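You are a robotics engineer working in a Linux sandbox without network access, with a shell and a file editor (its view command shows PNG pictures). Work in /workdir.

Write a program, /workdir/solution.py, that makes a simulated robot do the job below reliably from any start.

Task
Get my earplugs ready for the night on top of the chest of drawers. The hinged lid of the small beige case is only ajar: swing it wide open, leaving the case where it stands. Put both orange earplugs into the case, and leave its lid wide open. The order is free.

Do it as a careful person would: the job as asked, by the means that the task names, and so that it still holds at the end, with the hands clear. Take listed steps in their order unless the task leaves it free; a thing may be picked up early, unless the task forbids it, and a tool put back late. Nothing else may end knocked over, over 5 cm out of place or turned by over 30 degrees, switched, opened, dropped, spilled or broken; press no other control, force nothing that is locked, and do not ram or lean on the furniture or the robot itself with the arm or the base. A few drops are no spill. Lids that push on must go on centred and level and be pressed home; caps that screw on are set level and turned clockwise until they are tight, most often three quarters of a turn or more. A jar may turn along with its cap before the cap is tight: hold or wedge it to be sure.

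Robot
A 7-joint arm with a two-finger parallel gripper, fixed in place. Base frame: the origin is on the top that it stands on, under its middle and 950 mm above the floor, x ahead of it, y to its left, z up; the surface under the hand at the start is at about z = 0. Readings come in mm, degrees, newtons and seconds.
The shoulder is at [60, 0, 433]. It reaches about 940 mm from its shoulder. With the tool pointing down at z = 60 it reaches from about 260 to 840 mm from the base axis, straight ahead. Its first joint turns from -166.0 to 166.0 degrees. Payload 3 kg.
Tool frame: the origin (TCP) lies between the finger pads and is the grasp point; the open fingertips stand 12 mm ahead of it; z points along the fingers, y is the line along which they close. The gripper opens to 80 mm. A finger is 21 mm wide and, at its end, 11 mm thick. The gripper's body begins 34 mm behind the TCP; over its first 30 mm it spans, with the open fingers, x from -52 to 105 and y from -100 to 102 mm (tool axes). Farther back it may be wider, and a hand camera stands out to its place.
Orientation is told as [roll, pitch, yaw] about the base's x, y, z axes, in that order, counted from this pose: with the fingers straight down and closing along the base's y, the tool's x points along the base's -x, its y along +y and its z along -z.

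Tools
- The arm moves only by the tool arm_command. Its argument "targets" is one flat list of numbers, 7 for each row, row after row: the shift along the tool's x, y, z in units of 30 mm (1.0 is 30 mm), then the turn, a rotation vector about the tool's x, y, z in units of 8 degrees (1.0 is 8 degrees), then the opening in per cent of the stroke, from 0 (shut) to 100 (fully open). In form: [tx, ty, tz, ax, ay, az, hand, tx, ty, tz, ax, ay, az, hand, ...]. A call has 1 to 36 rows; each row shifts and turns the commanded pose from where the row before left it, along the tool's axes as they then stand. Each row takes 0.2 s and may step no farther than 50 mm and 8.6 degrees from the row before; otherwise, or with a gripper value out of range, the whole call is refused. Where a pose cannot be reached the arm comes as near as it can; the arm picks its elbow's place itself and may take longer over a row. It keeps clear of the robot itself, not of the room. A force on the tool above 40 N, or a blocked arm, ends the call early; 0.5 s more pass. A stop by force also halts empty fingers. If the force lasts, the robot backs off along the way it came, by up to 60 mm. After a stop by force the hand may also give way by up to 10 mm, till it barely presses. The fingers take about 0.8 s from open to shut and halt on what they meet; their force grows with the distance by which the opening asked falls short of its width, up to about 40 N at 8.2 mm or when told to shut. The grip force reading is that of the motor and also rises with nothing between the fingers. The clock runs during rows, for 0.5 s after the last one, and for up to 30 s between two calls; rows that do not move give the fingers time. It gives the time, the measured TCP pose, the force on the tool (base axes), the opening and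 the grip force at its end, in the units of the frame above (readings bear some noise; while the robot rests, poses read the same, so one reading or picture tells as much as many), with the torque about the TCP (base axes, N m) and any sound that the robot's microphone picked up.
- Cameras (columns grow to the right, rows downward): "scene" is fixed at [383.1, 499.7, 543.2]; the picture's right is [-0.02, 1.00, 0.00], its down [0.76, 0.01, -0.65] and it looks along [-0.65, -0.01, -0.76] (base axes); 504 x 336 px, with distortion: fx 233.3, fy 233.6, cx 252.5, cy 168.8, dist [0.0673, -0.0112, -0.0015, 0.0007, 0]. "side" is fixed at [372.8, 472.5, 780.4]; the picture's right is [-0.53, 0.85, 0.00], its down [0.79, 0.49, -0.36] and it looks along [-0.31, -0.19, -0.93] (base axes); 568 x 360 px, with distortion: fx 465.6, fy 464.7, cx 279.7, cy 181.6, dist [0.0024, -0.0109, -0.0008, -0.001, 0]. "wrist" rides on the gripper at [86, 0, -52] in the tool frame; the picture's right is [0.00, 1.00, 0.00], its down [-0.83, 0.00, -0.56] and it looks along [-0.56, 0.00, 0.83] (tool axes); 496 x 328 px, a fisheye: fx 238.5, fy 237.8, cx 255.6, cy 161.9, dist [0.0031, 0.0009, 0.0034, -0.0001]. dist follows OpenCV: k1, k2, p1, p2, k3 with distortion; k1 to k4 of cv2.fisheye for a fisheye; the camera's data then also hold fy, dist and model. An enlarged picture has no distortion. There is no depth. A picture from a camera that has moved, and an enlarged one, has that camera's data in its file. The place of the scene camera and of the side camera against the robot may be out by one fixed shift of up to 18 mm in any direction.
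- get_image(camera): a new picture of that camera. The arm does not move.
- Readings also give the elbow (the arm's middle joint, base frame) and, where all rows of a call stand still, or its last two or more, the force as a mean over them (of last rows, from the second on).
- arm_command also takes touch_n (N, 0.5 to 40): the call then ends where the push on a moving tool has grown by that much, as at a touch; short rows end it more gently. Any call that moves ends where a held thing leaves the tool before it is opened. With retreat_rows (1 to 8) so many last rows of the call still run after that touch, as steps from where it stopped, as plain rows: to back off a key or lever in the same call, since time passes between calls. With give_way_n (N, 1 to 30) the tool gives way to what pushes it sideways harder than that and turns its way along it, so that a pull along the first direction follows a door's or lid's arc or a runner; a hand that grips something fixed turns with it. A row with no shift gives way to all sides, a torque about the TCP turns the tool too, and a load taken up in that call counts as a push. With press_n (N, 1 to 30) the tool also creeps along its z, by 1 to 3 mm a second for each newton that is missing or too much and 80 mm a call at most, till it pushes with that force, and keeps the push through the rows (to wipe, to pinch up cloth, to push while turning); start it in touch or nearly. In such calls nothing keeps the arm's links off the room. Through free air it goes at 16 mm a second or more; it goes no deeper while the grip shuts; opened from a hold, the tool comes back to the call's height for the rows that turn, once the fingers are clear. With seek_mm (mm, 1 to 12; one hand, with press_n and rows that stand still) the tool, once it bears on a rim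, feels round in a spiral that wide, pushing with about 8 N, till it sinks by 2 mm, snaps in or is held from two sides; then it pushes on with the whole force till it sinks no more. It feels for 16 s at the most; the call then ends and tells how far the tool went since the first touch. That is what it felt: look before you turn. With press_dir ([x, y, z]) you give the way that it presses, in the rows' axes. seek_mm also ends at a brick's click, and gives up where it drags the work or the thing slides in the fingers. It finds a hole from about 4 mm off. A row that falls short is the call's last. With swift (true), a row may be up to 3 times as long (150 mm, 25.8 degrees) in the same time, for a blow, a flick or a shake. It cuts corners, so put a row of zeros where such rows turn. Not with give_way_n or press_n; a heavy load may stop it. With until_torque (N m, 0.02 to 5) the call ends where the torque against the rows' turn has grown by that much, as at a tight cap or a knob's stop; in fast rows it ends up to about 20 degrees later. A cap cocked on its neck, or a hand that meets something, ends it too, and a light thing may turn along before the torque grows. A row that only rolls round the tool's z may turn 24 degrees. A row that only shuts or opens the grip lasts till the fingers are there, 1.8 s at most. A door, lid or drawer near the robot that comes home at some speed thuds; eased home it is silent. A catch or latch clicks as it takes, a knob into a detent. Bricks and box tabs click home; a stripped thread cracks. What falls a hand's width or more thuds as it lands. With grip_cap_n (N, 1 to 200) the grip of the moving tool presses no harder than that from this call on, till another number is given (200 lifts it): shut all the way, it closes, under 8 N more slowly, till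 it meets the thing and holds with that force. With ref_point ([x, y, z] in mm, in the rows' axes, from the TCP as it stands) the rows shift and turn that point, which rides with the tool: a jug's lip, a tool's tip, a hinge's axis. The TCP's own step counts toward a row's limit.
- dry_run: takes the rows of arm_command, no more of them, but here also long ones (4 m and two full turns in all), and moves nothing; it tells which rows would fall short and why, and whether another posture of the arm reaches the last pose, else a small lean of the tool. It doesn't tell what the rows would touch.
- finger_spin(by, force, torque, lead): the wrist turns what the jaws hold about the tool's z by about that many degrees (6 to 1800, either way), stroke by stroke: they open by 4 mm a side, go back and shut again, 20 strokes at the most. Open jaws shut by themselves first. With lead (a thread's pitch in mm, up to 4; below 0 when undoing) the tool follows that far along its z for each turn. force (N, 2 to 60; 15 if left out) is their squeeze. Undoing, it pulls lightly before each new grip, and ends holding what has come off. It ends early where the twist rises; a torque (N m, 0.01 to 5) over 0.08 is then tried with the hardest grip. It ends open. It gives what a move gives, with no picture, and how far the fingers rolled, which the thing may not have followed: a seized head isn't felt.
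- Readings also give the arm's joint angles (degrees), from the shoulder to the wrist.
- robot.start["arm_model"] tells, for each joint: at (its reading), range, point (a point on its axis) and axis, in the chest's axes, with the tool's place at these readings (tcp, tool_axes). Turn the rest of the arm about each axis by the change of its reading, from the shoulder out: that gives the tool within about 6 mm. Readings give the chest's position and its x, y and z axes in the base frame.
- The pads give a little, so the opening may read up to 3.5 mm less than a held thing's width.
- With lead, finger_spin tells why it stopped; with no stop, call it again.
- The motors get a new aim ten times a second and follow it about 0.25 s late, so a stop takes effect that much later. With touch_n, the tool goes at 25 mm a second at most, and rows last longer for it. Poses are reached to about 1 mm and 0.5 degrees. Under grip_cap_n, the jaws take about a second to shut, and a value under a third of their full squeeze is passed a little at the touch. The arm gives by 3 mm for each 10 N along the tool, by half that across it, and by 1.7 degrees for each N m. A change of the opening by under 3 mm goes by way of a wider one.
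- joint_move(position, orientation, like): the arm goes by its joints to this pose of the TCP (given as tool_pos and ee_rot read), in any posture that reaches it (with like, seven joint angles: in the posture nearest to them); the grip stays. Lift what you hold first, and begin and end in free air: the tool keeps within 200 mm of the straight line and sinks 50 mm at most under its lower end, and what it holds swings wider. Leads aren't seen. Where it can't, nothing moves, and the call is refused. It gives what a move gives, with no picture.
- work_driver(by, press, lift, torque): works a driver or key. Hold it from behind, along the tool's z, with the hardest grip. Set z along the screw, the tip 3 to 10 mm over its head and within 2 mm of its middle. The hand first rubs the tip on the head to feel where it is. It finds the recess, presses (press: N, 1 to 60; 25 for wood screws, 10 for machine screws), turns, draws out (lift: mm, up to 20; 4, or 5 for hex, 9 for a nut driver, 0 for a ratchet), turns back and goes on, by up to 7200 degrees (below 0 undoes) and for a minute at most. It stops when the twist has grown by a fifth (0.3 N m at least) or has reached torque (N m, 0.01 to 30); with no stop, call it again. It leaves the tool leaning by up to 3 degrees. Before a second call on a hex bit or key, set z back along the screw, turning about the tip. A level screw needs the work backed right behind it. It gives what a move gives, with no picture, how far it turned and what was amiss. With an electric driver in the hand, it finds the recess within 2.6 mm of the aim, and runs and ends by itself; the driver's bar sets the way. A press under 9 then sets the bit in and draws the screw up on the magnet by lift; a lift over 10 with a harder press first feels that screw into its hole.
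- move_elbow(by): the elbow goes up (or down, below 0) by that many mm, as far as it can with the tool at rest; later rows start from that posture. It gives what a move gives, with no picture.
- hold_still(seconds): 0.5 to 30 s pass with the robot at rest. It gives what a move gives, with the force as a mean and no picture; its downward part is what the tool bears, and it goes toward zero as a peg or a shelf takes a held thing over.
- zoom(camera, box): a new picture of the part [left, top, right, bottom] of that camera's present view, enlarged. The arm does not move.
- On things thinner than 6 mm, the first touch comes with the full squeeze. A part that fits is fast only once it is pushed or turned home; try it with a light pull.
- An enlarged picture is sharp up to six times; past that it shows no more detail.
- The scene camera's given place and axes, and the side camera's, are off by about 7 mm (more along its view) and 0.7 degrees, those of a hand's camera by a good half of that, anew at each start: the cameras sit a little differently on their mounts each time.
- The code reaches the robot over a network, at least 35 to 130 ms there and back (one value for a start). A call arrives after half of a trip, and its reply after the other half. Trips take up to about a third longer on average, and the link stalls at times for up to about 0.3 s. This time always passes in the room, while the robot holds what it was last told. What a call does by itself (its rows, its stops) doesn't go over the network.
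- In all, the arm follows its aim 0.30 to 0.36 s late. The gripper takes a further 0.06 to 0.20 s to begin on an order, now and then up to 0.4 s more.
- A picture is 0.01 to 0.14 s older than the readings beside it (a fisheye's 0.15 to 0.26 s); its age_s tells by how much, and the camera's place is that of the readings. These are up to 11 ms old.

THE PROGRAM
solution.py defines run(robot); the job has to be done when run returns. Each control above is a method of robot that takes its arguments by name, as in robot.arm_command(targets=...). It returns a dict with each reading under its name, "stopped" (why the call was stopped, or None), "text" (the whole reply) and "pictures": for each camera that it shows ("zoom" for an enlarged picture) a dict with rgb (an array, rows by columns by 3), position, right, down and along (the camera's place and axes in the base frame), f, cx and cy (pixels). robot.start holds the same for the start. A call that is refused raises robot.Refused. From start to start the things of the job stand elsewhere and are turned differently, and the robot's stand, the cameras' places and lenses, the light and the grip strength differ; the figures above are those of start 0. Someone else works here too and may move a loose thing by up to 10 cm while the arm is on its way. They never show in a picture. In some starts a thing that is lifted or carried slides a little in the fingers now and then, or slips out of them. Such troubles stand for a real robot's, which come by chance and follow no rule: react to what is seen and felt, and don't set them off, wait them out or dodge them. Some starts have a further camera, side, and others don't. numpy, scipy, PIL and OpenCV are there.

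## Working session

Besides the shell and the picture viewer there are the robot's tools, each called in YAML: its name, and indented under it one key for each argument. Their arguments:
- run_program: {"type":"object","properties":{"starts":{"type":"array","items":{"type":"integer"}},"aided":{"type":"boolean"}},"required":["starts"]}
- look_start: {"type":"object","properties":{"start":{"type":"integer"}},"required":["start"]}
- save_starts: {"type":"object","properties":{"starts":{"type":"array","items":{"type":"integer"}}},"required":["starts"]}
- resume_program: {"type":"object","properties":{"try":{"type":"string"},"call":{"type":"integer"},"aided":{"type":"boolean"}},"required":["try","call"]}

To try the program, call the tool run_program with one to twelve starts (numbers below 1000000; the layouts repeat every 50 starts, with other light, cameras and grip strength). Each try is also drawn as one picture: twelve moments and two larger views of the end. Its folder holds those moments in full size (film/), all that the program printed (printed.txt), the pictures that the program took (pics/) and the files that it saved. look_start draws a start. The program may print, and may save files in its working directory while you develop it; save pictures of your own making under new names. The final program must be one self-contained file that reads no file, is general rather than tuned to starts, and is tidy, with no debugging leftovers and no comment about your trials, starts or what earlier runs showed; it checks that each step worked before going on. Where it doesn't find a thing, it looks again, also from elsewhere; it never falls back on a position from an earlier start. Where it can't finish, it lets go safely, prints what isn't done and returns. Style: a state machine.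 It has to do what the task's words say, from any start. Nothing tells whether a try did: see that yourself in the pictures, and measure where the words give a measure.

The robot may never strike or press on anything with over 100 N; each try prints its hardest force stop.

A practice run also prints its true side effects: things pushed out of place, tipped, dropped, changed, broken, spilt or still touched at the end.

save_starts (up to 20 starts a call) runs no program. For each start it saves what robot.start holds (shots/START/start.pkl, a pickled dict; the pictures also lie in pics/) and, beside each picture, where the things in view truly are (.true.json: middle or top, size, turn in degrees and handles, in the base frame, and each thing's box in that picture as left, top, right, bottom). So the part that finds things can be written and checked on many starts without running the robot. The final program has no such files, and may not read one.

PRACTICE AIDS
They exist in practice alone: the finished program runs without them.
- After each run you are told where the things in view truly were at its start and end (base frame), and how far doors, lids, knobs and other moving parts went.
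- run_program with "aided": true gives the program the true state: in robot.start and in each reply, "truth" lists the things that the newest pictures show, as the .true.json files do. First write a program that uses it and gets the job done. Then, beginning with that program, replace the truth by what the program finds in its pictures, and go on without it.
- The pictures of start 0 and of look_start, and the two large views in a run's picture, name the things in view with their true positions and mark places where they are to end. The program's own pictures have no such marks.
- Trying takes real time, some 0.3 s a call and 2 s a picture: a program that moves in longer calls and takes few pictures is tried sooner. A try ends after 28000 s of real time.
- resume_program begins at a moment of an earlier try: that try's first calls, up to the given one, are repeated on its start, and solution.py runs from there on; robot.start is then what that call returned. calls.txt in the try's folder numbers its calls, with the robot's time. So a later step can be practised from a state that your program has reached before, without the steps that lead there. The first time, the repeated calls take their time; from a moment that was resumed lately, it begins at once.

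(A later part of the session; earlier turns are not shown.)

```bash
cd /workdir; cat src/40_plan.py src/42_views.py src/44_lid.py
```

```text
# ---------------------------------------------------------------- planning

HAND_DOTS = np.vstack([corners_of(HAND_BOXES[:5]), grid([-35, 35], np.arange(-75, 76, 25), [-30, -110]),
                       grid([0], [-50, 0, 50], [TIP])])
NO_DOTS = np.zeros((0, 3))


def lowest_tip(R, opening):
    """How far below the TCP the fingers reach, for each orientation."""
    return -(R[..., 2, :] @ corners_of(finger_boxes(opening)).T).min(-1)


def clearance(poses, fingers, dots):
    """The least distance from the hand's body and these finger boxes to the points, at each pose."""
    low, high = poses.p.reshape(-1, 3).min(0), poses.p.reshape(-1, 3).max(0)
    dots = dots[box_distance(dots, (low + high) / 2, (high - low) / 2) < 170]
    local = ((dots - poses.p[..., None, :]) @ poses.R).astype(np.float32)
    boxes = zip(np.concatenate([HAND_BOXES, fingers]).astype(np.float32), HAND_ROUNDING.tolist() + [0] * len(fingers))
    return np.min([box_distance(local, *box, rounding).min(-1, initial=170) for box, rounding in boxes], 0)


@dataclass
class Plan:
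    path: Pose
    posture: np.ndarray     # at the path's first pose
    opening: float
    cost: float

    def way(self, start=None, stop=None):
        return [self.path[k] for k in range(len(self.path))[start:stop]]


class Planner:
    """Judges poses, paths and postures by their room: the mm left to the nearest obstacle."""

    def __init__(self, kinematics):
        self.kin = kinematics
        self.chest = None
        self.doubt = 60.0     # how far off the wall and the top may be
        self.barred = []      # postures that the arm failed to reach

    def stand_room(self, points):
        room = box_distance(points, *STAND)
        for x, y, radius, top in POSTS:
            room = np.minimum(room, np.maximum(norm(points[..., :2] - [x, y]) - radius, points[..., 2] - top))
        return room

    def hand_room(self, poses, opening):
        """Room between the hand and the wall, the top (the fingers may touch it) and the robot's stand."""
        def extent(direction, boxes, rounding):
            local = direction @ poses.R
            return (local @ boxes[:, 0].T + np.abs(local) @ (boxes[:, 1] - rounding[:, None]).T + rounding).max(-1)

        fingers, inward = finger_boxes(opening), heading(self.chest.bearing)
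        to_wall = np.maximum(extent(inward, HAND_BOXES, HAND_ROUNDING), extent(inward, fingers, np.zeros(len(fingers))))
        wall = self.chest.out(poses.p) + WALL_GAP - to_wall
        top = poses.p[..., 2] - self.chest.height - extent(-UP, HAND_BOXES, HAND_ROUNDING)
        stand = self.stand_room(poses.p[..., None, :] + HAND_DOTS @ np.swapaxes(poses.R, -1, -2)).min(-1) - 12
        return np.minimum(np.minimum(wall, top) - self.doubt, stand)

    def link_room(self, q):
        balls, radii = self.kin.link_balls(q)
        room = np.minimum(self.chest.out(balls) + WALL_GAP, balls[..., 2] - self.chest.height - 30) - self.doubt
        room[:, 6:] = np.minimum(room[:, 6:], self.stand_room(balls[:, 6:]))
        return (room - radii).min(1) - 8

    def postures(self, poses, now):
        """Several postures for each pose, with the elbow swung and the forearm twisted: (poses, kinds, 7)."""
        swings, twists = rad(np.vstack([grid([-75, -45, -20, 0, 20, 45, 75], [0]), grid([-30, 0, 30], [-130, 130])])).T
        seeds = np.tile(rad([0, 20, 0, 125, 0, 40, 0]), (len(poses), len(swings) + 1, 1))
        offset = poses.p - self.kin.points[0]
        seeds[:, 1:, 0] = np.arctan2(offset[:, 1], offset[:, 0])[:, None] + swings
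        seeds[:, 1:, 2], seeds[:, 1:, 4] = -swings, twists
        seeds[:, 0] = now
        q, poses = seeds.reshape(-1, 7), poses[np.repeat(np.arange(len(poses)), len(swings) + 1)]
        middle = (self.kin.low[6] + self.kin.high[6]) / 2
        for rounds in (6, 14):
            local = np.einsum("nij,ni->nj", self.kin.tool_poses(q).R, poses.R[:, :, 0])
            q[:, 6] = middle + wrap(q[:, 6] + np.arctan2(local[:, 1], local[:, 0]) - middle)
            q, _ = self.kin.solve(q, poses, rounds)
        return q.reshape(seeds.shape)

    def follow(self, q, paths):
        """Run postures (n, 7) along paths (n, steps). Gives the last postures, the room, and the strain."""
        room, strain = np.full(len(q), np.inf), np.zeros(len(q))
        for k in range(paths.p.shape[1]):
            after, miss = self.kin.solve(q, paths[:, k], 3)
            room = np.minimum(room, np.where(miss < 1.5, self.link_room(after), -np.inf))
            swing = np.abs(after - q).max(1)
            strain = np.maximum(strain, 12 * ramp(self.kin.joint_room(after), rad(15), 0) ** 2 + 20 * ramp(swing, 0.3, 0.7))
            room[self.kin.joint_room(after) < rad(2)] = -np.inf
            q = after
        return q, room, strain

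    def can_follow(self, now, path):
        _, room, strain = self.follow(now[None], path[None])
        return room[0] > 0 and strain[0] < 25

    def choose(self, paths, costs, now, opening, obstacles, need, floor=4.0):
        """The best plan among these paths, or None.

        Obstacles are (finger boxes, points to keep them and the body off). The hand and the links need `need` of room,
        and the fingertips stay `floor` above the top.
        """
        def rooms(k):
            tips = paths.p[k, :, 2] - lowest_tip(paths.R[k], opening) - self.chest.height
            return self.hand_room(paths[k], opening).min(1), tips.min(1)

        hand, tips = in_batches(rooms, len(paths))
        costs = np.where((hand >= need) & (tips >= floor), costs + 20 * ramp(hand, need + 16, need) ** 2, np.inf)
        order, best, tried = np.argsort(costs)[:np.isfinite(costs).sum()], None, 0
        for picks in np.split(order, np.arange(50, len(order), 50)) if len(order) else []:
            if best and (costs[picks[0]] + 4 > best.cost or tried > 250):
                break
            for fingers, dots in obstacles:
                gap = clearance(paths[picks], fingers, dots).min(1) if len(picks) else np.zeros(0)
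                costs[picks] += 25 * ramp(gap, 9, 2) ** 2
                picks = picks[gap > 2]
            if not len(picks):
                continue
            tried += len(picks)
            q = self.postures(paths[picks, 0], now)
            picks, q = np.repeat(picks, q.shape[1]), q.reshape(-1, 7)
            _, room, strain = self.follow(q, paths[picks])
            total = (costs[picks] + strain + 25 * ramp(room, need + 50, need) ** 2
                     + 5 * np.abs(q[:, 2]) + 1.5 * np.abs(q[:, 4]) + 1.5 * norm(q - now)
                     + sum(60 * ramp(norm(q - barred), 1, 0) for barred in self.barred))
            total[room < need] = np.inf
            if total.min() < (best.cost if best else np.inf):
                best = Plan(paths[picks[total.argmin()]], q[total.argmin()], opening, total.min())
        return best

    def swing_room(self, a, b, opening, case):
        """Room along straight moves of the joints from postures a to postures b, on the way only."""
        a, b = np.broadcast_arrays(np.atleast_2d(a), np.atleast_2d(b))
        share = np.linspace(0, 1, 17)
        q = (a[:, None] + (b - a)[:, None] * share[:, None]).reshape(-1, 7)
        poses = self.kin.tool_poses(q)
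        dots = poses.p[:, None] + HAND_DOTS @ poses.R.transpose(0, 2, 1)
        above = dots[..., 2] - self.chest.height - self.doubt
        if case is not None:
            above = np.minimum(above, np.maximum(above - 35, norm(dots[..., :2] - case.place[:2]) - 40))
        room = np.min([self.hand_room(poses, opening), self.link_room(q), above.min(1) - 25], 0).reshape(len(a), -1)
        # The ends are given; between them ask for more room the farther the path has come from both.
        ends = room[:, :1] * (1 - share) + room[:, -1:] * share
        return (room - np.minimum(ends - 4, 20))[:, 1:-1].min(1)

    def raised(self, q, opening, case):
        """The posture with the hand higher and farther from the wall, if it can go straight there; else q."""
        for up, out in ((80, 50), (80, 0), (40, 20)):
            pose = self.kin.tool_poses(q[None]).moved(up * UP - out * heading(self.chest.bearing))
            higher, miss = self.kin.solve(q[None], pose, 8)
            if miss[0] < 2 and self.link_room(higher)[0] > 0 and self.swing_room(q, higher, opening, case)[0] >= 0:
                return higher[0]
        return q

    def route(self, now, goal, opening, case):
        """Postures that lead to the goal by straight moves of the joints, or None."""
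        if self.swing_room(now, goal, opening, case)[0] >= 0:
            return [goal]
        first, last = self.raised(now, opening, case), self.raised(goal, opening, case)
        between = self.detour(first, last, opening, case)
        if between is None:
            return None
        stops = [first, *between, last, goal]
        return [stop for before, stop in zip([now] + stops, stops) if stop is not before]

    def detour(self, now, goal, opening, case):
        """Up to two postures high over the top by which the arm can swing from one posture to the other, or None."""
        if self.swing_room(now, goal, opening, case)[0] >= 0:
            return []
        ends = self.chest.along(self.kin.tool_poses(np.array([now, goal])).p)
        spots = [self.chest.point(along, out, up + self.doubt) for along, out, up in product(ends, (180, 260, 340), (170, 280))]
        poses = stack([Pose(spot, tool_axes(yaw)) for spot in spots for yaw in rad(np.arange(0, 360, 45))])
        vias = self.postures(poses, (now + goal) / 2).reshape(-1, 7)
        room = np.minimum(self.link_room(vias), self.hand_room(self.kin.tool_poses(vias), opening))
        vias = vias[(room > 20) & (self.kin.joint_room(vias) > 0.1)]
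        if not len(vias):
            return None
        leave, arrive = self.swing_room(now, vias, opening, case) >= 0, self.swing_room(vias, goal, opening, case) >= 0
        if (leave & arrive).any():
            both = vias[leave & arrive]
            return [both[(norm(both - now) + norm(both - goal)).argmin()]]
        for first in sorted(vias[leave], key=lambda q: norm(q - now))[:20 * arrive.any()]:
            seconds = vias[arrive][self.swing_room(first, vias[arrive], opening, case) >= 0]
            if len(seconds):
                return [first, seconds[(norm(seconds - first) + norm(seconds - goal)).argmin()]]
        return None


def cheapest(plans):
    return min(filter(None, plans), key=lambda plan: plan.cost, default=None)


# ---------------------------------------------------------------- where to look from

def target_hidden(case, target, eyes):
    return 160 * case.hides(target + grid([-10, 0, 10], [-10, 0, 10], [0]), eyes[:, None]).mean(1)


def case_unclear(case, target, eyes):
    """The lid may hide the tray, and its angle shows badly from straight before its face."""
    floor = case.place + grid([-15, 0, 15], [-18, -8, 4], [8]) @ case.axes.T
    facing = np.abs((eyes - target) @ case.lid_axes[:, 2]) / norm(eyes - target)
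    return 80 * case.hides(floor, eyes[:, None]).mean(1) + 50 * ramp(facing, 0.6, 1)


def plan_view(planner, now, opening, target, distance, bearing, slant, case, fault):
    """A pose from which the camera looks at the target, about along this bearing and `slant` off straight down.

    If the case's place is known, fault(case, target, eyes) adds to the cost of each of the camera's places.
    """
    turns, slants, scales, raised = grid(rad(np.arange(-180, 180, 15)), rad([5, 15, 25, 35, 45]), [1, 1.25, 1.5], rad([0, 10, 20])).T
    bearings = bearing + turns
    R = tool_axes(bearings, CAMERA_TILT - slants - raised, bearings)
    eyes = target - (distance * scales)[:, None] * (np.sin(slants)[:, None] * heading(bearings) - np.cos(slants)[:, None] * UP)
    costs = 15 * np.abs(turns) + 40 * np.abs(slants - slant) + 20 * (scales - 1) + 20 * raised
    obstacles = []
    if case is not None:
        costs += fault(case, target, eyes)
        obstacles.append((finger_boxes(opening), case.dots() + 20 * UP))
    return planner.choose(shifted_paths(R, [eyes - R @ CAMERA_PLACE]), costs, now, opening, obstacles, need=14)


# ---------------------------------------------------------------- swinging the lid

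@dataclass
class Stroke(Plan):
    """A plan for the lid. Its path has three poses that lead to the lid, the stroke, and two poses of retreat."""
    lid: float            # the angle at which it leaves the lid
    pinch: float = 0.0    # the width that the fingers close on, if they do


def pinches_across(case):
    """Ways to pinch the lid by its two sides: the tool's axes, the pads' middle in the lid's frame, costs, the width."""
    flip, lean, radius = grid([-np.pi / 2, np.pi / 2], rad(np.arange(-70, 61, 7)), [34, 26]).T
    pads = LID_BOX[0] * UP - np.outer(radius, [0, 1, 0])
    return case.axes @ tool_axes(flip, lean, np.pi / 2), pads, 0.3 * (34 - radius), 2 * LID_BOX[1, 0]


def pinches_on_edge(case):
    """Ways to pinch the lid by its two faces, beside the latch. This needs less room along the hinge."""
    flip, lean, x, radius = grid([0, np.pi], rad(np.arange(-60, 61, 10)), [-22, -19, 19, 22], [35, 29]).T
    R = turn(UP, lean) @ turn([-1, 0, 0], np.pi / 2) @ turn(UP, flip)
    pads, width = LID_BOX[0] * UP + np.column_stack([x, -radius, 0 * x]), 2 * LID_BOX[1, 2]
    free = clearance(Pose(pads - PAD * R[..., 2], R), finger_boxes(width), surface_dots(TAB_BOX, 2)) > 2.4
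    costs = 12 + 0.3 * (35 - radius) + 0.5 * (np.abs(x) - 19)
    return case.lid_axes @ R[free], pads[free], costs[free], width


def plan_pinch(planner, now, case, things, pinches):
    """A stroke in which the hand pinches the lid and turns with it as far as there is room; or None."""
    R, pads, costs, width = pinches
    left = LID_STOP - rad(1) - case.lid
    spans = [left / parts for parts in (1, 1.4, 2, 3, 5) if parts == 1 or left / parts > rad(12)]
    kind, span = np.repeat(np.arange(len(R)), len(spans)), np.tile(spans, len(R))
    tcp = (case.hinge + pads @ case.lid_axes.T - PAD * R[..., 2])[kind]

    # Turning about a line just behind the hinge eases the case up rather than pressing on it.
    pivot = case.hinge + case.axes[:, 1]
    shares, backs = np.array([[0, 0, *np.linspace(0, 1, 9), 1, 1], [45, 20, *np.zeros(9), 20, 45]])
    swings = turn(-case.axes[:, 0], np.outer(span, shares).ravel()).reshape(len(span), -1, 3, 3)
    R = swings @ R[kind, None]
    paths = Pose(pivot + (swings @ (tcp - pivot)[:, None, :, None])[..., 0] - backs[:, None] * R[..., 2], R)

    steepest = np.arccos(np.clip(-R[..., 2, 2].max(1), -1, 1))
    costs = costs[kind] + 9 * (left / span - 1) + 8 * (span < left) + 12 * ramp(steepest, rad(35), rad(75))
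    wide, tray = finger_boxes(width + 14), case.place + surface_dots(TRAY_BOX, 4) @ case.axes.T
    plan = planner.choose(paths, costs, now, width + 14, [(wide, things), (wide, tray), (finger_boxes(width), tray)], need=5)
    return plan and Stroke(**vars(plan), lid=case.lid + plan.path[0].gap_to(plan.path[-1])[1], pinch=width)


@dataclass
class Pushes:
    """A batch of ways to hold a fingertip under the lid: the hand's axes, the tip on the tool, its place along the lid."""
    R: np.ndarray
    tip: np.ndarray
    x: np.ndarray
    dots: np.ndarray        # on the working fingers, in the tool frame

    RADIUS = 35.0           # of the tip from the hinge

    @classmethod
    def every(cls, case, fingers):
        toward, lean, roll = grid(rad(np.arange(-120, 121, 10)), rad([15, 30, 38, 45, 52]), rad(np.arange(0, 360, 15))).T
        toward = toward + case.yaw - np.pi / 2
        R = tool_axes(toward + roll, lean, toward)
        corners = corners_of(fingers)
        corners = corners[corners[:, 2] > TIP - 1]
        lead = np.exp((R[:, :, 2] + 1.2 * UP)[:, None] @ R @ corners.T / 2)[:, 0]
        kind, x = grid(np.arange(len(R)), np.arange(-20, 21, 4)).T
        kind, tips = kind.astype(int), lead @ corners / lead.sum(1, keepdims=True)
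        return cls(R[kind], tips[kind], x, np.vstack([surface_dots(box, 3 if box[0, 2] > -5 else 8) for box in fingers]))

    def __getitem__(self, index):
        return Pushes(self.R[index], self.tip[index], self.x[index], self.dots)

    def touch(self, case, dx=0.0, dy=0.0):
        """How far under the lid the shifted tips must stay for the fingers just to touch it, and where along it they touch."""
        def batch(k):
            offsets = (self.dots - self.tip[k, None]) @ (self.R[k].transpose(0, 2, 1) @ case.lid_axes)
            x, y, z = np.moveaxis(offsets, -1, 0).astype(np.float32, order="C")
            x += self.x[k, None] + dx
            y += dy - self.RADIUS
            reach = np.max([z - 4 * np.maximum(np.maximum(np.abs(x) - wide, np.abs(y - middle) - deep) + 0.7, 0) - level + thick
                            for (_, middle, level), (wide, deep, thick) in (LID_BOX.tolist(), TAB_BOX.tolist())], 0)
            weights = np.exp(1.5 * (reach - reach.max(1, keepdims=True)))
            return reach.max(1), (weights * x).sum(1) / weights.sum(1)
        return in_batches(batch, len(self.R))

    def tcps(self, case, depth):
        """The TCPs that put the tips this far under the lid."""
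        spots = np.column_stack(np.broadcast_arrays(self.x, -self.RADIUS, -depth))
        return case.hinge + spots @ case.lid_axes.T - (self.R @ self.tip[..., None])[..., 0]

    def slopes(self, case):
        """How steeply the lid would slip off the fingers; 0 where they push squarely."""
        depth, *around = (self.touch(case, *shift)[0] for shift in ((0, 0), (-2.5, 0), (2.5, 0), (0, -2.5), (0, 2.5)))
        return norm(np.abs(np.array(around) - depth).reshape(2, 2, -1).max(1).T) / 2.5

    def gaps(self, case, tcp):
        """The distance between the working fingers and the case."""
        return in_batches(lambda k: [case.distance(tcp[k, None] + self.dots @ self.R[k].transpose(0, 2, 1)).min(1)], len(tcp))[0]


def plan_push(planner, now, case, things, opening, working, offset_limit):
    """A short stroke in which the `working` fingers slip under the lid and push it within this much of its middle; or None."""
    end = LID_STOP + rad(3) if case.lid > LID_STOP - rad(34) else case.lid + rad(26)      # the lid lags a little
    stages = [replace(case, lid=angle) for angle in np.linspace(case.lid, end, 4)]
    fingers = finger_boxes(opening).reshape(2, -1, 2, 3)
    pushes = Pushes.every(case, np.vstack(fingers[working]))
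    for stage in stages[::3]:
        poses = Pose(pushes.tcps(stage, 4), pushes.R)
        pushes = pushes[in_batches(lambda k: [planner.hand_room(poses[k], opening) > 4], len(poses))[0]]
    pushes = pushes[np.abs(pushes.touch(stages[2])[1]) < offset_limit]

    # The fingers come in along the lid, a little below it, and must touch nothing on the way.
    normal = case.lid_axes[:, 2]
    entry = pushes.tcps(case, pushes.touch(case)[0] + 4)
    outward = (pushes.R[:, :, 2] @ normal)[:, None] * normal - pushes.R[:, :, 2]
    outward /= norm(outward)[:, None] + 1e-9
    gap = np.full(len(entry), np.inf)
    for back in (0, 6, 14, 24):
        gap = np.minimum(gap, pushes.gaps(case, entry + back * outward))
        pushes, entry, outward, gap = (part[gap > 2] for part in (pushes, entry, outward, gap))
    if not len(gap):
        return None

    # Off its middle, a push slides and turns the light case once the lid is past about 50 degrees.
    depths, offsets = np.moveaxis([pushes.touch(stage) for stage in stages], 1, 0)
    risk = np.interp([stage.lid for stage in stages], rad([45, 62]), [0.3, 3])
    slopes = np.array([pushes.slopes(stage) for stage in stages])
    costs = 20 * (slopes ** 2).mean(0) + 10 * slopes.max(0) ** 2 + 12 * ramp(gap, 3.8, 2) + (risk * np.abs(offsets.T)).max(1)
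    costs[slopes.max(0) > 1.5] = np.inf

    places = [pushes.tcps(stage, depth) for stage, depth in zip(stages, depths)]
    outside, free, away = entry + 24 * outward, places[-1] - 9 * stages[-1].lid_axes[:, 2], 35 * UP - 15 * pushes.R[:, :, 2]
    paths = shifted_paths(pushes.R, [outside + away, outside, entry, *places, free, free + away])
    idle = np.delete(fingers, working, 0).reshape(-1, 2, 3)
    swept = np.vstack([stage.dots()[::2] for stage in stages[::3]])
    plan = planner.choose(paths, costs, now, opening, [(finger_boxes(opening), things), (idle, swept)], need=5)
    return plan and Stroke(**vars(plan), lid=end - rad(5))


def plan_lid(planner, now, case, things):
    """The next stroke on the lid: a pinch, or where the wall leaves no good room for that, a push."""
    plans = [plan_pinch(planner, now, case, things, pinches(case)) for pinches in (pinches_across, pinches_on_edge)]
    for good_enough, offset_limit in ((70, 5), (45, 30)):
        if cheapest(plans) and cheapest(plans).cost < good_enough:
            break
        plans += [plan_push(planner, now, case, things, opening, working, offset_limit)
                  for opening, working in ((20, [0, 1]), (0, [0, 1]), (STROKE, [0]), (STROKE, [1]))]
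    return cheapest(plans)
```

```bash
cd /workdir; cat src/46_carry.py src/50_arm.py src/60_sight.py
```

```text
# ---------------------------------------------------------------- moving a plug

def plug_hidden(case, plug, poses):
    """Whether the case hides a part of the plug from the camera, at each pose."""
    line = plug.place + np.outer([-0.5, 0, 0.5], plug.axis) * PLUG_LENGTH
    return case.hides(line, (poses.p + poses.R @ CAMERA_PLACE)[..., None, :]).any(-1)


def grasps(plug, opening, yaw, lean, off):
    """Poses with the fingertips on the top around the plug, and how wide a part of each pad is level with its axis.

    The hand is turned by `yaw` from the plug's axis, leans along its pads and is shifted by `off` along them.
    """
    yaw, half, level = yaw + np.arctan2(plug.axis[1], plug.axis[0]), FINGER_BOXES[0, 1, 0], PLUG_RADIUS - 0.8
    R, side, slope = tool_axes(yaw, lean, yaw), np.where(lean < 0, -1, 1), np.tan(np.abs(lean)) + 1e-6
    before, behind = np.minimum(level / slope, 2 * half), level * slope       # from the pad's low corner
    corner = TIP * R[:, :, 2] - (side * half)[:, None] * R[:, :, 0]
    places = plug.place + (side * (before - behind) / 2 + off)[:, None] * heading(yaw) - corner
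    places[:, 2] = plug.place[2] - PLUG_RADIUS + lowest_tip(R, opening)
    return Pose(places, R), before + behind


def drop_costs(planner, now, plug, case, inside):
    """What the drop costs after a grasp by the sides (leaning back, upright, forward) and by the ends, over the least."""
    poses, _ = grasps(plug, 26, rad([0, 0, 0, 90]), rad([-28, 0, 28, 0]), 0)
    costs = np.zeros(4)
    for k in (1, 0, 2, 3):
        plan = plan_drop(planner, now, case, gripped(plug, poses[k]), PLUG_LENGTH if k == 3 else 2 * PLUG_RADIUS, inside)
        costs[k] = plan.cost if plan else 150
        if costs[1] < 45:
            return np.zeros(4)
    return costs - costs.min()


def plan_pick(planner, now, plug, case, things, later):
    """A descent that brings the open fingertips down to either side of the plug, or to its two ends; or None.

    `later` are the costs of the drop that follows.
    """
    plans, things = [], np.vstack([things, case.dots()])
    for opening, by_ends, skews, extra in ((26, 0, (-30, -15, 0, 15, 30), 0), (16, 0, (0,), 15), (36, 1, (-12, 0, 12), 15)):
        flip, skew, lean, off = grid([0, np.pi], rad(skews), rad(np.arange(-42, 43, 14)), np.arange(-9, 10, 3)).T
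        low, width = grasps(plug, opening, by_ends * np.pi / 2 + flip + skew, lean, off)
        paths = shifted_paths(low.R, [low.p + up * UP for up in (HOVER, 30, 12, 0)])
        overlap = width / 2 + (0.5 if by_ends else 6) - np.abs(off)
        costs = (extra + 35 * np.abs(skew) + 30 * np.abs(lean) + 80 * np.abs(skew * lean) + 1.5 * np.abs(off)
                 + 30 * ramp(overlap, 8, 2) + 15 * plug_hidden(case, plug, paths[:, 0])
                 + (later[3] if by_ends else np.interp(lean, rad([-28, 0, 28]), later[:3])))
        costs[overlap < 2] = np.inf
        plans.append(planner.choose(paths, costs, now, opening, [(finger_boxes(opening), things)], need=4, floor=-1))
        if plans[-1] and plans[-1].cost < 20:
            break
    return cheapest(plans)


def plan_drop(planner, now, case, held, width, inside):
    """A descent that brings the held plug (in the tool's frame) just over a free part of the tray, or None."""
    opening = width + 9
    angles = grid(np.arange(-42, 43, 14), np.arange(-36, 37, 12), np.arange(0, 360, 15))
    R = case.axes @ Rotation.from_euler("yxz", angles[norm(angles[:, :2]) < 45], degrees=True).as_matrix() @ DOWN_POSE
    kind, x, y, lift = grid(np.arange(len(R)), [-6, 0, 6], [-6, -3, 0, 3, 6], [0, 5, 10]).T
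    R, spots = R[kind.astype(int)], np.column_stack([x, y, 0 * x])

    # Where the plug will lie in the tray. An end that meets the rim may stay on it, while a side rolls off it.
    axes = R @ held.axis @ case.axes
    flat = heading(np.arctan2(axes[:, 1], axes[:, 0]))
    line = spots[:, None] + np.linspace(-0.5, 0.5, 5)[:, None] * flat[:, None] * PLUG_LENGTH
    sideways = np.cross(flat, UP)[:, None] * PLUG_RADIUS / 2
    spare = -box_distance(np.hstack([line + sideways, line - sideways])[..., :2], 0, CAVITY, 4).max(1)
    costs = 70 * ramp(spare, 8, 0) ** 2
    if len(inside):
        costs += 45 * ramp(cKDTree(case.to_tray(inside)[:, :2]).query(line[..., :2])[0], 6, 0).mean(1)
    else:       # to one side, leaving the other plug a place
        costs += 14 * ramp(np.abs(np.cross(spots, flat)[:, 2]), 6, 0) + 5 * ramp(y, 0, -6)

    # The plug bounces: it should fall a short way, level, and without rolling off a sloping pad.
    offset, tilt = R @ held.place, np.abs(axes[:, 2])
    height = 2.5 + lift + np.maximum(lowest_tip(R, opening) + offset[:, 2], PLUG_RADIUS + tilt * PLUG_LENGTH / 2)
    costs += 1.1 * (height - 6) + 55 * tilt + 12 * np.abs(R[:, 2, 1]) + 10 * (1 + R[:, 2, 2])
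    low = case.place + spots @ case.axes.T + (TRAY[2] + height)[:, None] * UP - offset
    paths = shifted_paths(R, [low + up * UP for up in (HOVER - lift[:, None], 30, 14, 0)])[spare > 2]
    return planner.choose(paths, costs[spare > 2], now, opening, [(finger_boxes(opening), case.lid_dots())], need=4)


def plan_shove(planner, now, dots, ground, bearings, costs, length, things):
    """A level push with the shut fingertips, just above the height `ground`, on the plug that the dots lie on; or None.

    It goes along one of the bearings, each with its cost, to `length` past the middle of the dots.
    """
    leans = np.vstack([[0, 0], grid(rad([15, 30, 45]), rad([-90, 0, 90]))])       # leaning back, they would ride up
    way, kind, roll, aside = grid(np.arange(len(bearings)), np.arange(len(leans)), rad([0, 90, 180, 270]), np.linspace(-9, 9, 5)).T
    bearing, costs, (lean, toward) = bearings[way.astype(int)], costs[way.astype(int)], leans[kind.astype(int)].T
    R, ahead, left = tool_axes(bearing + roll, lean, bearing + toward), heading(bearing), heading(bearing + np.pi / 2)

    tips = np.vstack([surface_dots(box, 3) for box in finger_boxes(0)[::len(FINGER_BOXES)]])
    x, y, z = np.moveaxis(tips @ tool_axes(roll, lean, toward).transpose(0, 2, 1), -1, 0)
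    z = z - z.min(1, keepdims=True)
    front = np.where(z < 2 * PLUG_RADIUS, x, -np.inf).max(1)
    first, last = np.where(z < 3, y, np.inf).min(1), np.where(z < 3, y, -np.inf).max(1)
    cover = (last - first) / 2 - np.abs(aside)

    middle = dots.mean(0)
    level = middle + (aside - (first + last) / 2)[:, None] * left - front[:, None] * ahead
    level[:, 2] = ground + 2.2 + lowest_tip(R, 0)
    start, end = level + (((dots - middle) @ ahead.T).min(0) - 5)[:, None] * ahead, level + length * ahead
    paths = shifted_paths(R, [start + HOVER * UP, start + 20 * UP, start, (start + end) / 2, end, end + 20 * UP, end + HOVER * UP])
    costs = np.where(cover > 0, costs + 25 * lean + 20 * ramp(cover, 8, 0), np.inf)
    return planner.choose(paths, costs, now, 0, [(finger_boxes(0), things)], need=4, floor=0)


def plan_clearing(planner, now, plug, case, things):
    """A push that brings a plug out into the open, away from the case, the wall and other things; or None."""
    bearings, length = rad(np.arange(0, 360, 15)), 40
    track = plug.place + np.linspace(0, length + 10, 6)[:, None, None] * heading(bearings)
    gaps, out = case.distance(track), planner.chest.out(track[-1])
    others = norm(track[-1, :, None] - things).min(-1, initial=np.inf)
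    costs = 50 * ramp(gaps[-1], 45, 5) + 40 * ramp(out, 120, 30) + 40 * ramp(others, 40, 10)
    costs[(gaps.min(0) < np.minimum(gaps[0] - 1.5, 14)) | (out > CHEST_DEPTH - 60) | (norm(track[-1, :, :2]) > REACH)] = np.inf
    return plan_shove(planner, now, plug.dots(), planner.chest.height, bearings, costs, length, np.vstack([things, case.dots()]))


def plan_tipping(planner, now, dots, case, things):
    """A push on a plug that sticks up over the rim, toward the roomier half of the tray; or None."""
    middle, turns = dots.mean(0), rad(np.arange(-60, 61, 15))
    inward = case.place - np.copysign(6, case.to_tray(middle)[0]) * case.axes[:, 0] - middle
    return plan_shove(planner, now, dots, case.place[2] + TRAY[2], np.arctan2(inward[1], inward[0]) + turns,
                      40 * np.abs(turns), 11, np.vstack([things, case.lid_dots()]))


# ---------------------------------------------------------------- driving the arm

class Arm:
    """Sends poses to the robot and keeps track of the commanded pose."""

    def __init__(self, robot):
        self.robot = robot
        self.reading = robot.start
        self.aim = Pose.of(robot.start)
        self.opening = STROKE

    @property
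    def pose(self):
        return Pose.of(self.reading)

    @property
    def joints(self):
        return rad(self.reading["joint angles"])

    def note(self, reading, aim):
        """Keep the reading. True if the arm got to its aim."""
        self.reading = reading
        shift, angle = aim.gap_to(self.pose)
        arrived = not reading["stopped"] and shift < 5 and angle < rad(3)
        self.aim = aim if arrived else self.pose
        return arrived

    def go(self, way, step=25.0, angle=rad(6), settle=2, **options):
        """Go along straight lines through the poses. True if the last one was reached."""
        poses = subdivide(self.aim, way, step, angle)
        poses += [poses[-1]] * settle
        while poses:
            chunk, poses = poses[:36], poses[36:]
            targets = []
            for a, b in zip([self.aim] + chunk, chunk):
                targets += [*((b.p - a.p) @ a.R / 30), *(Rotation.from_matrix(a.R.T @ b.R).as_rotvec() / rad(8)),
                            100 * self.opening / STROKE]
            reading = self.robot.arm_command(targets=[float(v) for v in targets], **options)
            if poses and not reading["stopped"]:
                self.reading, self.aim = reading, chunk[-1]
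            elif not self.note(reading, chunk[-1]):
                return False
        return True

    def grip(self, opening, wait=2, **options):
        """Set the fingers. Gives the opening that they reach."""
        self.opening = opening
        self.go([self.aim], settle=wait, **options)
        return self.reading["opening"]

    def swing(self, pose, posture):
        """Move by the joints to this pose, in this posture. True if it was reached."""
        angles = Rotation.from_matrix(pose.R @ DOWN_POSE).as_euler("xyz", degrees=True)
        try:
            reading = self.robot.joint_move(position=pose.p.tolist(), orientation=angles.tolist(),
                                            like=np.degrees(posture).tolist())
        except self.robot.Refused:
            return False
        return self.note(reading, pose)

    def rest(self, seconds=0.5):
        self.reading = self.robot.hold_still(seconds=seconds)


# ---------------------------------------------------------------- looking

class Sight:
    """Takes pictures with the wrist camera. Each comes as a view and the mask of what is not the hand."""

    def __init__(self, robot, arm):
        self.robot, self.arm = robot, arm
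        self.mount, self.gains = np.zeros(6), np.ones(3)

    def first_shots(self, kinematics):
        """The pictures that all the cameras took at the start."""
        pictures, robot = dict(self.robot.start["pictures"]), kinematics.outline_balls(self.arm.joints)
        return [self.shot(pictures.pop("wrist"))] + [(view, view.mask_without(*robot)) for view in map(View, pictures.values())]

    def shot(self, picture):
        view = View(balanced(picture, self.gains), self.mount)
        return view, view.mask_without_hand(self.arm.pose, self.arm.reading["opening"])

    def wide(self):
        self.arm.rest()
        return self.shot(self.robot.get_image(camera="wrist")["pictures"]["wrist"])

    def close(self, target, radius):
        """An enlarged picture of what lies within `radius` of the target."""
        self.arm.rest()
        camera, first, now = View(self.robot.start["pictures"]["wrist"], self.mount), Pose.of(self.robot.start), self.arm.pose
        target = first.p + first.R @ now.R.T @ (target - now.p)       # as it would lie before the first picture
        half = int(np.clip(camera.focal[0] * radius / norm(target - camera.position), 42, camera.size[1] / 2 - 1))
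        middle = np.clip(camera.project(target), half, camera.size - half).astype(int)
        box = [*(middle - half).tolist(), *(middle + half).tolist()]
        return self.shot(self.robot.zoom(camera="wrist", box=box)["pictures"]["zoom"])


def find_case(views, masks, chest):
    """The case in several wide views, or None."""
    best, least = None, 0.1
    for spot in case_spots(views, masks, chest):
        seen = [(view, mask) for view, mask in zip(views, masks) if view.sees(spot) and view.sample(mask, spot[None, None]) > 0.9]
        seen = sorted(seen, key=lambda shot: norm(shot[0].position - spot))[:3]
        if seen and least < 0.5:
            case, support = fit_case(*zip(*seen), case_guesses(spot), chest.height, (3, 1.5))
            if support > -0.1:      # the tray alone fits either way round
                guesses = grid(*case.place[:2, None], case.yaw + rad([0, 90, 180, 270]), LID_ANGLES)
                case, support = fit_case(*zip(*seen), guesses, chest.height, (2, 1.3, 0.8))
            if support > least:
                best, least = case, support
    return best


def fit_near(shots, case, lids):
    """The best fit to close views near this case, with the lid near one of these angles. Gives it and its support."""
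    steps = np.arange(-10, 11, 5)
    guesses = grid(steps, steps, rad(np.arange(-30, 31, 15)), lids) + [*case.place[:2], case.yaw, 0]
    return fit_case(*zip(*shots), guesses, case.place[2], (3, 2, 1.2, 0.7, 0.4, 0.2))


def refit_case(shot, case):
    """The case in a clear view, with its lid at any angle; None if it does not stand as it was thought to."""
    found, support = fit_near([shot], case, LID_ANGLES)
    _, other_way_round = fit_near([shot], replace(case, yaw=case.yaw + np.pi), LID_ANGLES)
    return found if support > max(0.1, other_way_round - 0.08) and found.shift_from(case) < 8 else None


def confirm_case(shot, case):
    """The case if a view, which may show it poorly, bears out that it has not moved; else None."""
    found, support = fit_near([shot], case, [case.lid])
    if support < -0.15 or found.shift_from(case) > 6.5:
        return None
    return found if support > 0.1 else case
```

```bash
cd /workdir; cat src/70_job.py
```

```text
# ---------------------------------------------------------------- the job

class Job:
    """The state machine. Each state is a method that checks what it did and returns the next state."""

    STATIONS = ((400, 0, 10), (360, -50, 20), (330, 60, 34), (330, 130, 15))      # distance, bearing, slant
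    ALLOWED = {"find_chest": 9, "survey": 5, "search": 12, "inspect": 60, "open_lid": 16, "choose_plug": 40, "pick": 24, "clear_plug": 10,
               "drop": 24, "tip_in": 5, "withdraw": 2}
    WIDE_OPEN, STILL_OPEN = rad(105), rad(95)
    AWKWARD = 75                    # the cost of a pick above which the plug is first pushed into the open

    def __init__(self, robot):
        self.arm = Arm(robot)
        self.sight = Sight(robot, self.arm)
        self.planner = Planner(Kinematics(robot.start))
        self.visits = dict.fromkeys(self.ALLOWED, 0)
        self.glimpses = self.sight.first_shots(self.planner.kin)      # views that place the chest roughly
        self.tours = 0
        self.shots = []             # wide views of the top that have not been searched yet
        self.case = None
        self.case_shot = None
        self.lid_open = False
        self.inside = NO_DOTS       # points on the plugs in the tray
        self.count = 0              # of those plugs
        self.proud = NO_DOTS        # points on one that sticks up over the rim
        self.spots = []             # where loose plugs were seen
        self.clutter = NO_DOTS
        self.plug = None            # the loose plug to take next
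        self.held = None            # the plug in the hand, in the tool's frame
        self.picked = None          # the plan by which it was picked

    def run(self):
        state = self.find_chest
        try:
            while state:
                name = state.__name__
                if name in self.visits:
                    self.visits[name] += 1
                    if self.visits[name] > self.ALLOWED[name]:
                        raise Trouble(f"the step '{name}' keeps failing")
                state = state()
            print("Done: both earplugs lie in the case and its lid is wide open.")
        except (Trouble, self.arm.robot.Refused) as trouble:
            self.give_up(trouble)

    # ------------------------------------------------------------ helpers

    @property
    def chest(self):
        return self.planner.chest

    def free_side(self):
        """+1 or -1: the way along the wall from the robot to the free part of the top."""
        return -np.sign(self.chest.along(self.planner.kin.points[0]))

    def middle(self, out=235):
        """The middle of the part of the top that the arm reaches."""
        return self.chest.point(self.chest.along(self.planner.kin.points[0]) + 440 * self.free_side(), out)

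    def things(self, but=None):
        """Points on the clutter and on the loose plugs, except for a plug at `but`."""
        spots = [spot for spot in self.spots if but is None or norm(spot - but) > 12]
        return np.vstack([self.clutter, *(spot + grid([-8, 0, 8], [-8, 0, 8], [3]) for spot in spots)])

    def travel(self, plan):
        """Bring the hand to the start of the plan. True if it is there and can go on along the plan."""
        if plan is None:
            return False
        arm, planner = self.arm, self.planner
        for goal in planner.route(arm.joints, plan.posture, arm.opening, self.case) or []:
            start = arm.joints
            pieces = int(np.ceil(np.abs(goal - start).max() / rad(70) + 1e-6))
            postures = np.linspace(start, goal, pieces + 1)[1:]
            if not all(arm.swing(planner.kin.tool_poses(q[None])[0], q) for q in postures):
                break
        else:
            if arm.aim.gap_to(plan.path[0])[0] < 3 and planner.can_follow(arm.joints, plan.path):
                return True
        planner.barred.append(plan.posture)
        return False

    def visit(self, target, distance, bearing, slant, fault=target_hidden):
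        """Point the camera at the target. True if that could be done."""
        arm = self.arm
        plans = (plan_view(self.planner, arm.joints, arm.opening, target, distance, bearing, slant, self.case, fault)
                 for _ in range(3))
        return any(map(self.travel, plans))

    def tour(self):
        """Wide views of the top from several sides; each tour looks from other places than the ones before."""
        side, twist, target = self.free_side(), 37 * self.tours, self.middle((235, 235, 320, 150)[self.tours % 4])
        self.tours += 1
        return [self.sight.wide() for distance, bearing, slant in self.STATIONS
                if self.visit(target, distance, self.chest.bearing + side * rad(bearing + twist - 90), rad(slant))]

    def back_out(self, plan):
        """After a stop on a plan, go back the way the hand came to the plan's start."""
        passed = norm(plan.path.p - self.arm.pose.p).argmin()
        self.arm.go([plan.path[k] for k in range(max(passed - 1, 0), -1, -1)], step=10)

    def shove(self, plan):
        """Carry out a push with the shut fingertips, if there is a plan for one."""
        arm = self.arm
        if not self.travel(plan):
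            return
        arm.grip(0, wait=4, grip_cap_n=10)
        if arm.go(plan.way(0, -2), step=5, touch_n=4):
            arm.go(plan.way(-2), step=10)
        else:
            self.back_out(plan)
        arm.grip(26)

    def let_go(self):
        """Open the fingers, rise clear of the top, and note to look for a plug under the hand."""
        arm = self.arm
        arm.grip(max(arm.reading["opening"], 2 * PLUG_RADIUS) + 9, wait=4)
        self.held = None
        self.spots.insert(0, np.array([*arm.pose.p[:2], self.plug.place[2]]))
        arm.go([arm.aim.moved(max(self.chest.height + TIP + HOVER - arm.aim.p[2], 0) * UP)], step=10)

    def look_at_hand(self, also=None):
        """Take a close view of the fingertips and of the point `also`, and note what the fingers hold."""
        tips = self.arm.pose.backed(PLUG_RADIUS - TIP).p
        shot = self.sight.close(tips, 30) if also is None else self.sight.close(0.65 * tips + 0.35 * also, 62)
        self.held = plug_in_hand(shot[0], self.arm.pose, self.held) if self.held and self.arm.reading["opening"] > 1.5 else None
        return shot

    # ------------------------------------------------------------ states

    def find_chest(self):
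        """Place the top and the wall roughly, looking again from far off the wall till two fits agree."""
        start = np.array(self.arm.robot.start["tool_pos"])
        indoors = np.vstack([corners_of(STAND[None]), start, self.glimpses[1][0].position])
        chest = fit_chest(*zip(*self.glimpses), np.arange(max(-30, start[2] - 400), start[2] - 120, 25), indoors)
        if chest is None:
            raise Trouble("the chest of drawers is not in sight")
        before, self.planner.chest = self.chest, chest
        if before and chest.agrees_with(before):
            return self.survey
        twist = 20 * (self.visits["find_chest"] - 1)
        if self.visit(self.middle(380), 430, chest.bearing + self.free_side() * rad(twist - 80), rad(15)):
            self.glimpses.append(self.sight.wide())
        return self.find_chest

    def survey(self):
        """Measure the top's height, the wall's place and the camera's mount and colour cast from several views."""
        shots = self.tour()
        if len(shots) < 3:
            return self.survey
        views, masks = zip(*shots)
        gains = white_balance(views, masks, self.middle() + grid(*[np.arange(-100, 101, 5)] * 2, [0])[None])
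        pictures = [balanced(view.picture, gains) for view in views]
        mount, height, agreeing = calibrate(pictures, masks, self.middle(), np.zeros(6))
        views = [View(picture, mount) for picture in pictures]
        chest, contrast = refine_chest(views, masks, Chest(np.array([*self.middle(0)[:2], height]), self.chest.bearing))
        if agreeing < 300 or contrast < 0.2:
            self.glimpses += list(zip(views, masks))[:2]
            return self.find_chest
        self.planner.chest, self.planner.doubt = replace(chest, back=chest.point(chest.along(self.chest.back), 0)), 0
        self.sight.mount, self.sight.gains, self.shots = mount, gains, list(zip(views, masks))
        return self.search

    def search(self):
        """Find the case, the loose plugs and the clutter in wide views, each time from other sides."""
        shots, self.shots = self.shots or self.tour(), []
        if len(shots) < 2:
            return self.search
        views, masks = zip(*shots)
        case = find_case(views, masks, self.chest)
        if case is None:
            return self.search
        self.case = case
        self.spots = [spot for spot in plug_spots(views, masks, self.chest) if case.distance(spot) > 0]
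        clutter = clutter_dots(views, masks, self.chest)
        self.clutter = clutter[case.distance(clutter) > 25]
        return self.inspect

    def inspect(self):
        """Look closely at the case, its lid and what is in it, and decide what is left to do."""
        case, side = self.case, (-1) ** self.visits["inspect"]
        slant = rad(28 if case.lid < rad(70) else 12)
        if not self.visit(case.place + 15 * UP, 190, case.yaw + rad(90 + 35 * side), slant, case_unclear):
            return self.inspect
        self.case_shot = self.sight.close(case.place + 20 * UP, 68)
        found = refit_case(self.case_shot, case)
        if found is None:
            return self.put_down if self.held else self.search
        self.case = found
        self.inside, amount = in_tray(*self.case_shot, found)
        self.count, self.proud = int(np.digitize(amount, [0.3, 1.3])), on_rim(*self.case_shot, found)
        if len(self.proud):
            self.count = min(self.count, 1)
        elif amount < self.count - 0.33:
            self.proud = on_end(*self.case_shot, found, self.inside)
        self.lid_open = found.lid > (self.STILL_OPEN if self.lid_open else self.WIDE_OPEN)
        if self.held:
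            return self.check_hold if self.lid_open else self.put_down
        if not self.lid_open:
            return self.open_lid
        return self.tip_in if len(self.proud) and self.visits["tip_in"] < self.ALLOWED["tip_in"] else self.choose_plug

    def open_lid(self):
        """Swing the lid by one stroke: pinch it lightly and turn with it, or push it from below."""
        arm, case = self.arm, self.case
        plan = plan_lid(self.planner, arm.joints, case, self.things())
        if not self.travel(plan):
            return self.inspect
        arm.grip(plan.opening)
        shot = self.sight.close(case.place + 15 * UP, 55)
        if not confirm_case(shot, case):
            return self.inspect
        found, support = fit_near([self.case_shot, shot], case, [case.lid])
        self.case = found if support > 0.1 else case
        twist = turn(UP, self.case.yaw - case.yaw)
        plan.path = Pose(self.case.place + (plan.path.p - case.place) @ twist.T, twist @ plan.path.R)
        ready = arm.go(plan.way(0, 3), step=5, touch_n=4)
        if ready and plan.pinch:
            ready = abs(arm.grip(0, wait=6, grip_cap_n=3) - plan.pinch) < 3
        swung = ready and arm.go(plan.way(3, -2), step=6, angle=rad(4))
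        if plan.pinch:
            arm.grip(plan.opening, wait=3)
        if swung:
            self.case, self.planner.barred = replace(self.case, lid=plan.lid), []
            arm.go(plan.way(-2), step=10)
        else:
            self.back_out(plan)
        return self.inspect

    def choose_plug(self):
        """Look closely at the next orange spot, to see whether it is a plug and how it lies."""
        if not self.spots:
            return self.withdraw if self.count == 2 else self.search
        spot = self.spots.pop(0)
        offset = spot - self.planner.kin.points[0]
        if not self.visit(spot, 190, np.arctan2(offset[1], offset[0]) + np.pi, rad(12)):
            return self.choose_plug
        shot = self.sight.close(spot, 55)
        loose = [plug for plug in plugs_around(*shot, spot, 50) if plug.length > 7 and self.case.distance(plug.place) > 0]
        if not loose:
            return self.choose_plug
        self.plug = loose[0]
        return self.pick

    def pick(self):
        """Lower the fingertips to the top on either side of the plug, pinch it gently and lift it."""
        arm, plug = self.arm, self.plug
        if plug.length < 19:
            return self.clear_plug
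        given = self.planner, arm.joints, plug, self.case
        plan = plan_pick(*given, self.things(but=plug.place), drop_costs(*given, self.inside))
        if plan is None or plan.cost > self.AWKWARD + 15 * self.visits["clear_plug"]:
            return self.clear_plug
        if not self.travel(plan):
            self.spots.append(plug.place)
            return self.choose_plug
        arm.grip(plan.opening)
        hidden = plug_hidden(self.case, plug, arm.pose)
        found = [plug] if hidden else plugs_around(*self.sight.close(plug.place, 45), plug.place, 40)
        if not found or norm(found[0].place - plug.place) > 5 or abs(found[0].axis @ plug.axis) < 0.98:
            self.spots[:0] = [near.place for near in found[:1]]
            return self.choose_plug
        plan.path = plan.path.moved(found[0].place - plug.place)
        low = plan.path[-1]
        if not arm.go([plan.path[0], low.moved(3.5 * UP)], step=5, touch_n=4):
            self.back_out(plan)
            self.spots.insert(0, plug.place)
            return self.choose_plug
        arm.go([low.moved(-4 * UP)], step=0.35, touch_n=2)
        arm.go([low.moved((min(arm.pose.p[2] - low.p[2], 2.5) + 0.8) * UP)])
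        arm.grip(0, wait=6, grip_cap_n=20)
        self.held, self.picked = gripped(found[0], arm.pose), plan
        arm.go([plan.path[0]], step=10)
        return self.check_hold

    def clear_plug(self):
        """Push a plug that is cramped, half hidden or on its end to where it can be picked."""
        plan = plan_clearing(self.planner, self.arm.joints, self.plug, self.case, self.things(but=self.plug.place))
        self.shove(plan)
        shift = plan.path.p[-1] - plan.path.p[0] if plan else np.zeros(3)
        self.spots.insert(0, self.plug.place + 0.7 * shift)
        return self.inspect

    def check_hold(self):
        """See how the plug lies between the fingers. If it is not there, look for it under the hand."""
        self.look_at_hand()
        if self.held:
            return self.drop
        self.let_go()
        return self.inspect

    def drop(self):
        """Carry the plug to just over the tray and let it go."""
        arm, case, held = self.arm, self.case, self.held
        plan = plan_drop(self.planner, arm.joints, case, held, arm.reading["opening"], self.inside)
        if not self.travel(plan):
            return self.check_hold
        shot = self.look_at_hand(also=case.place)
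        if not self.held:
            return self.check_hold
        found = confirm_case(shot, case)
        if not found:
            return self.inspect
        slide = plan.path.R[0] @ (self.held.place - held.place)
        if norm(slide) > 4:
            return self.drop
        plan.path = plan.path.moved((found.place - case.place - slide) * [1, 1, 0])
        if not arm.go([plan.path[0], plan.path[-1]], step=5, touch_n=3):
            self.back_out(plan)
            self.planner.barred.append(plan.posture)
            return self.inspect
        arm.grip(plan.opening, wait=4)
        self.held, self.planner.barred = None, []
        arm.go([plan.path[0]], step=10)
        return self.inspect

    def tip_in(self):
        """Brush over the rim, so that a plug that lies on it or stands on its end falls flat into the tray."""
        self.shove(plan_tipping(self.planner, self.arm.joints, self.proud, self.case, self.things()))
        return self.inspect

    def put_down(self):
        """Lay the held plug back where it was picked or, failing that, on what is under the hand."""
        arm = self.arm
        self.travel(self.picked)
        above = arm.aim
        depth = above.p[2] - self.chest.height - lowest_tip(above.R, 26) - 2
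        arm.go([above.moved(-depth * UP)], step=2, touch_n=3)
        self.let_go()
        return self.inspect

    def withdraw(self):
        """Take the hand well away from the case."""
        away = self.visit(self.middle(), 400, self.chest.bearing - self.free_side() * np.pi / 2, rad(10))
        return None if away or self.case.distance(self.arm.pose.p) > 60 else self.withdraw

    def give_up(self, trouble):
        """Put down what the hand holds and say what is not done."""
        left = [] if self.lid_open else ["the lid is not wide open"]
        if self.count < 2:
            left.append(f"only {self.count} of the 2 earplugs were seen in the case")
        if self.held:
            self.put_down()
        print(f"Stopped because {trouble}. Not done: {'; '.join(left) or 'taking the hand away'}.")


def run(robot):
    Job(robot).run()
```

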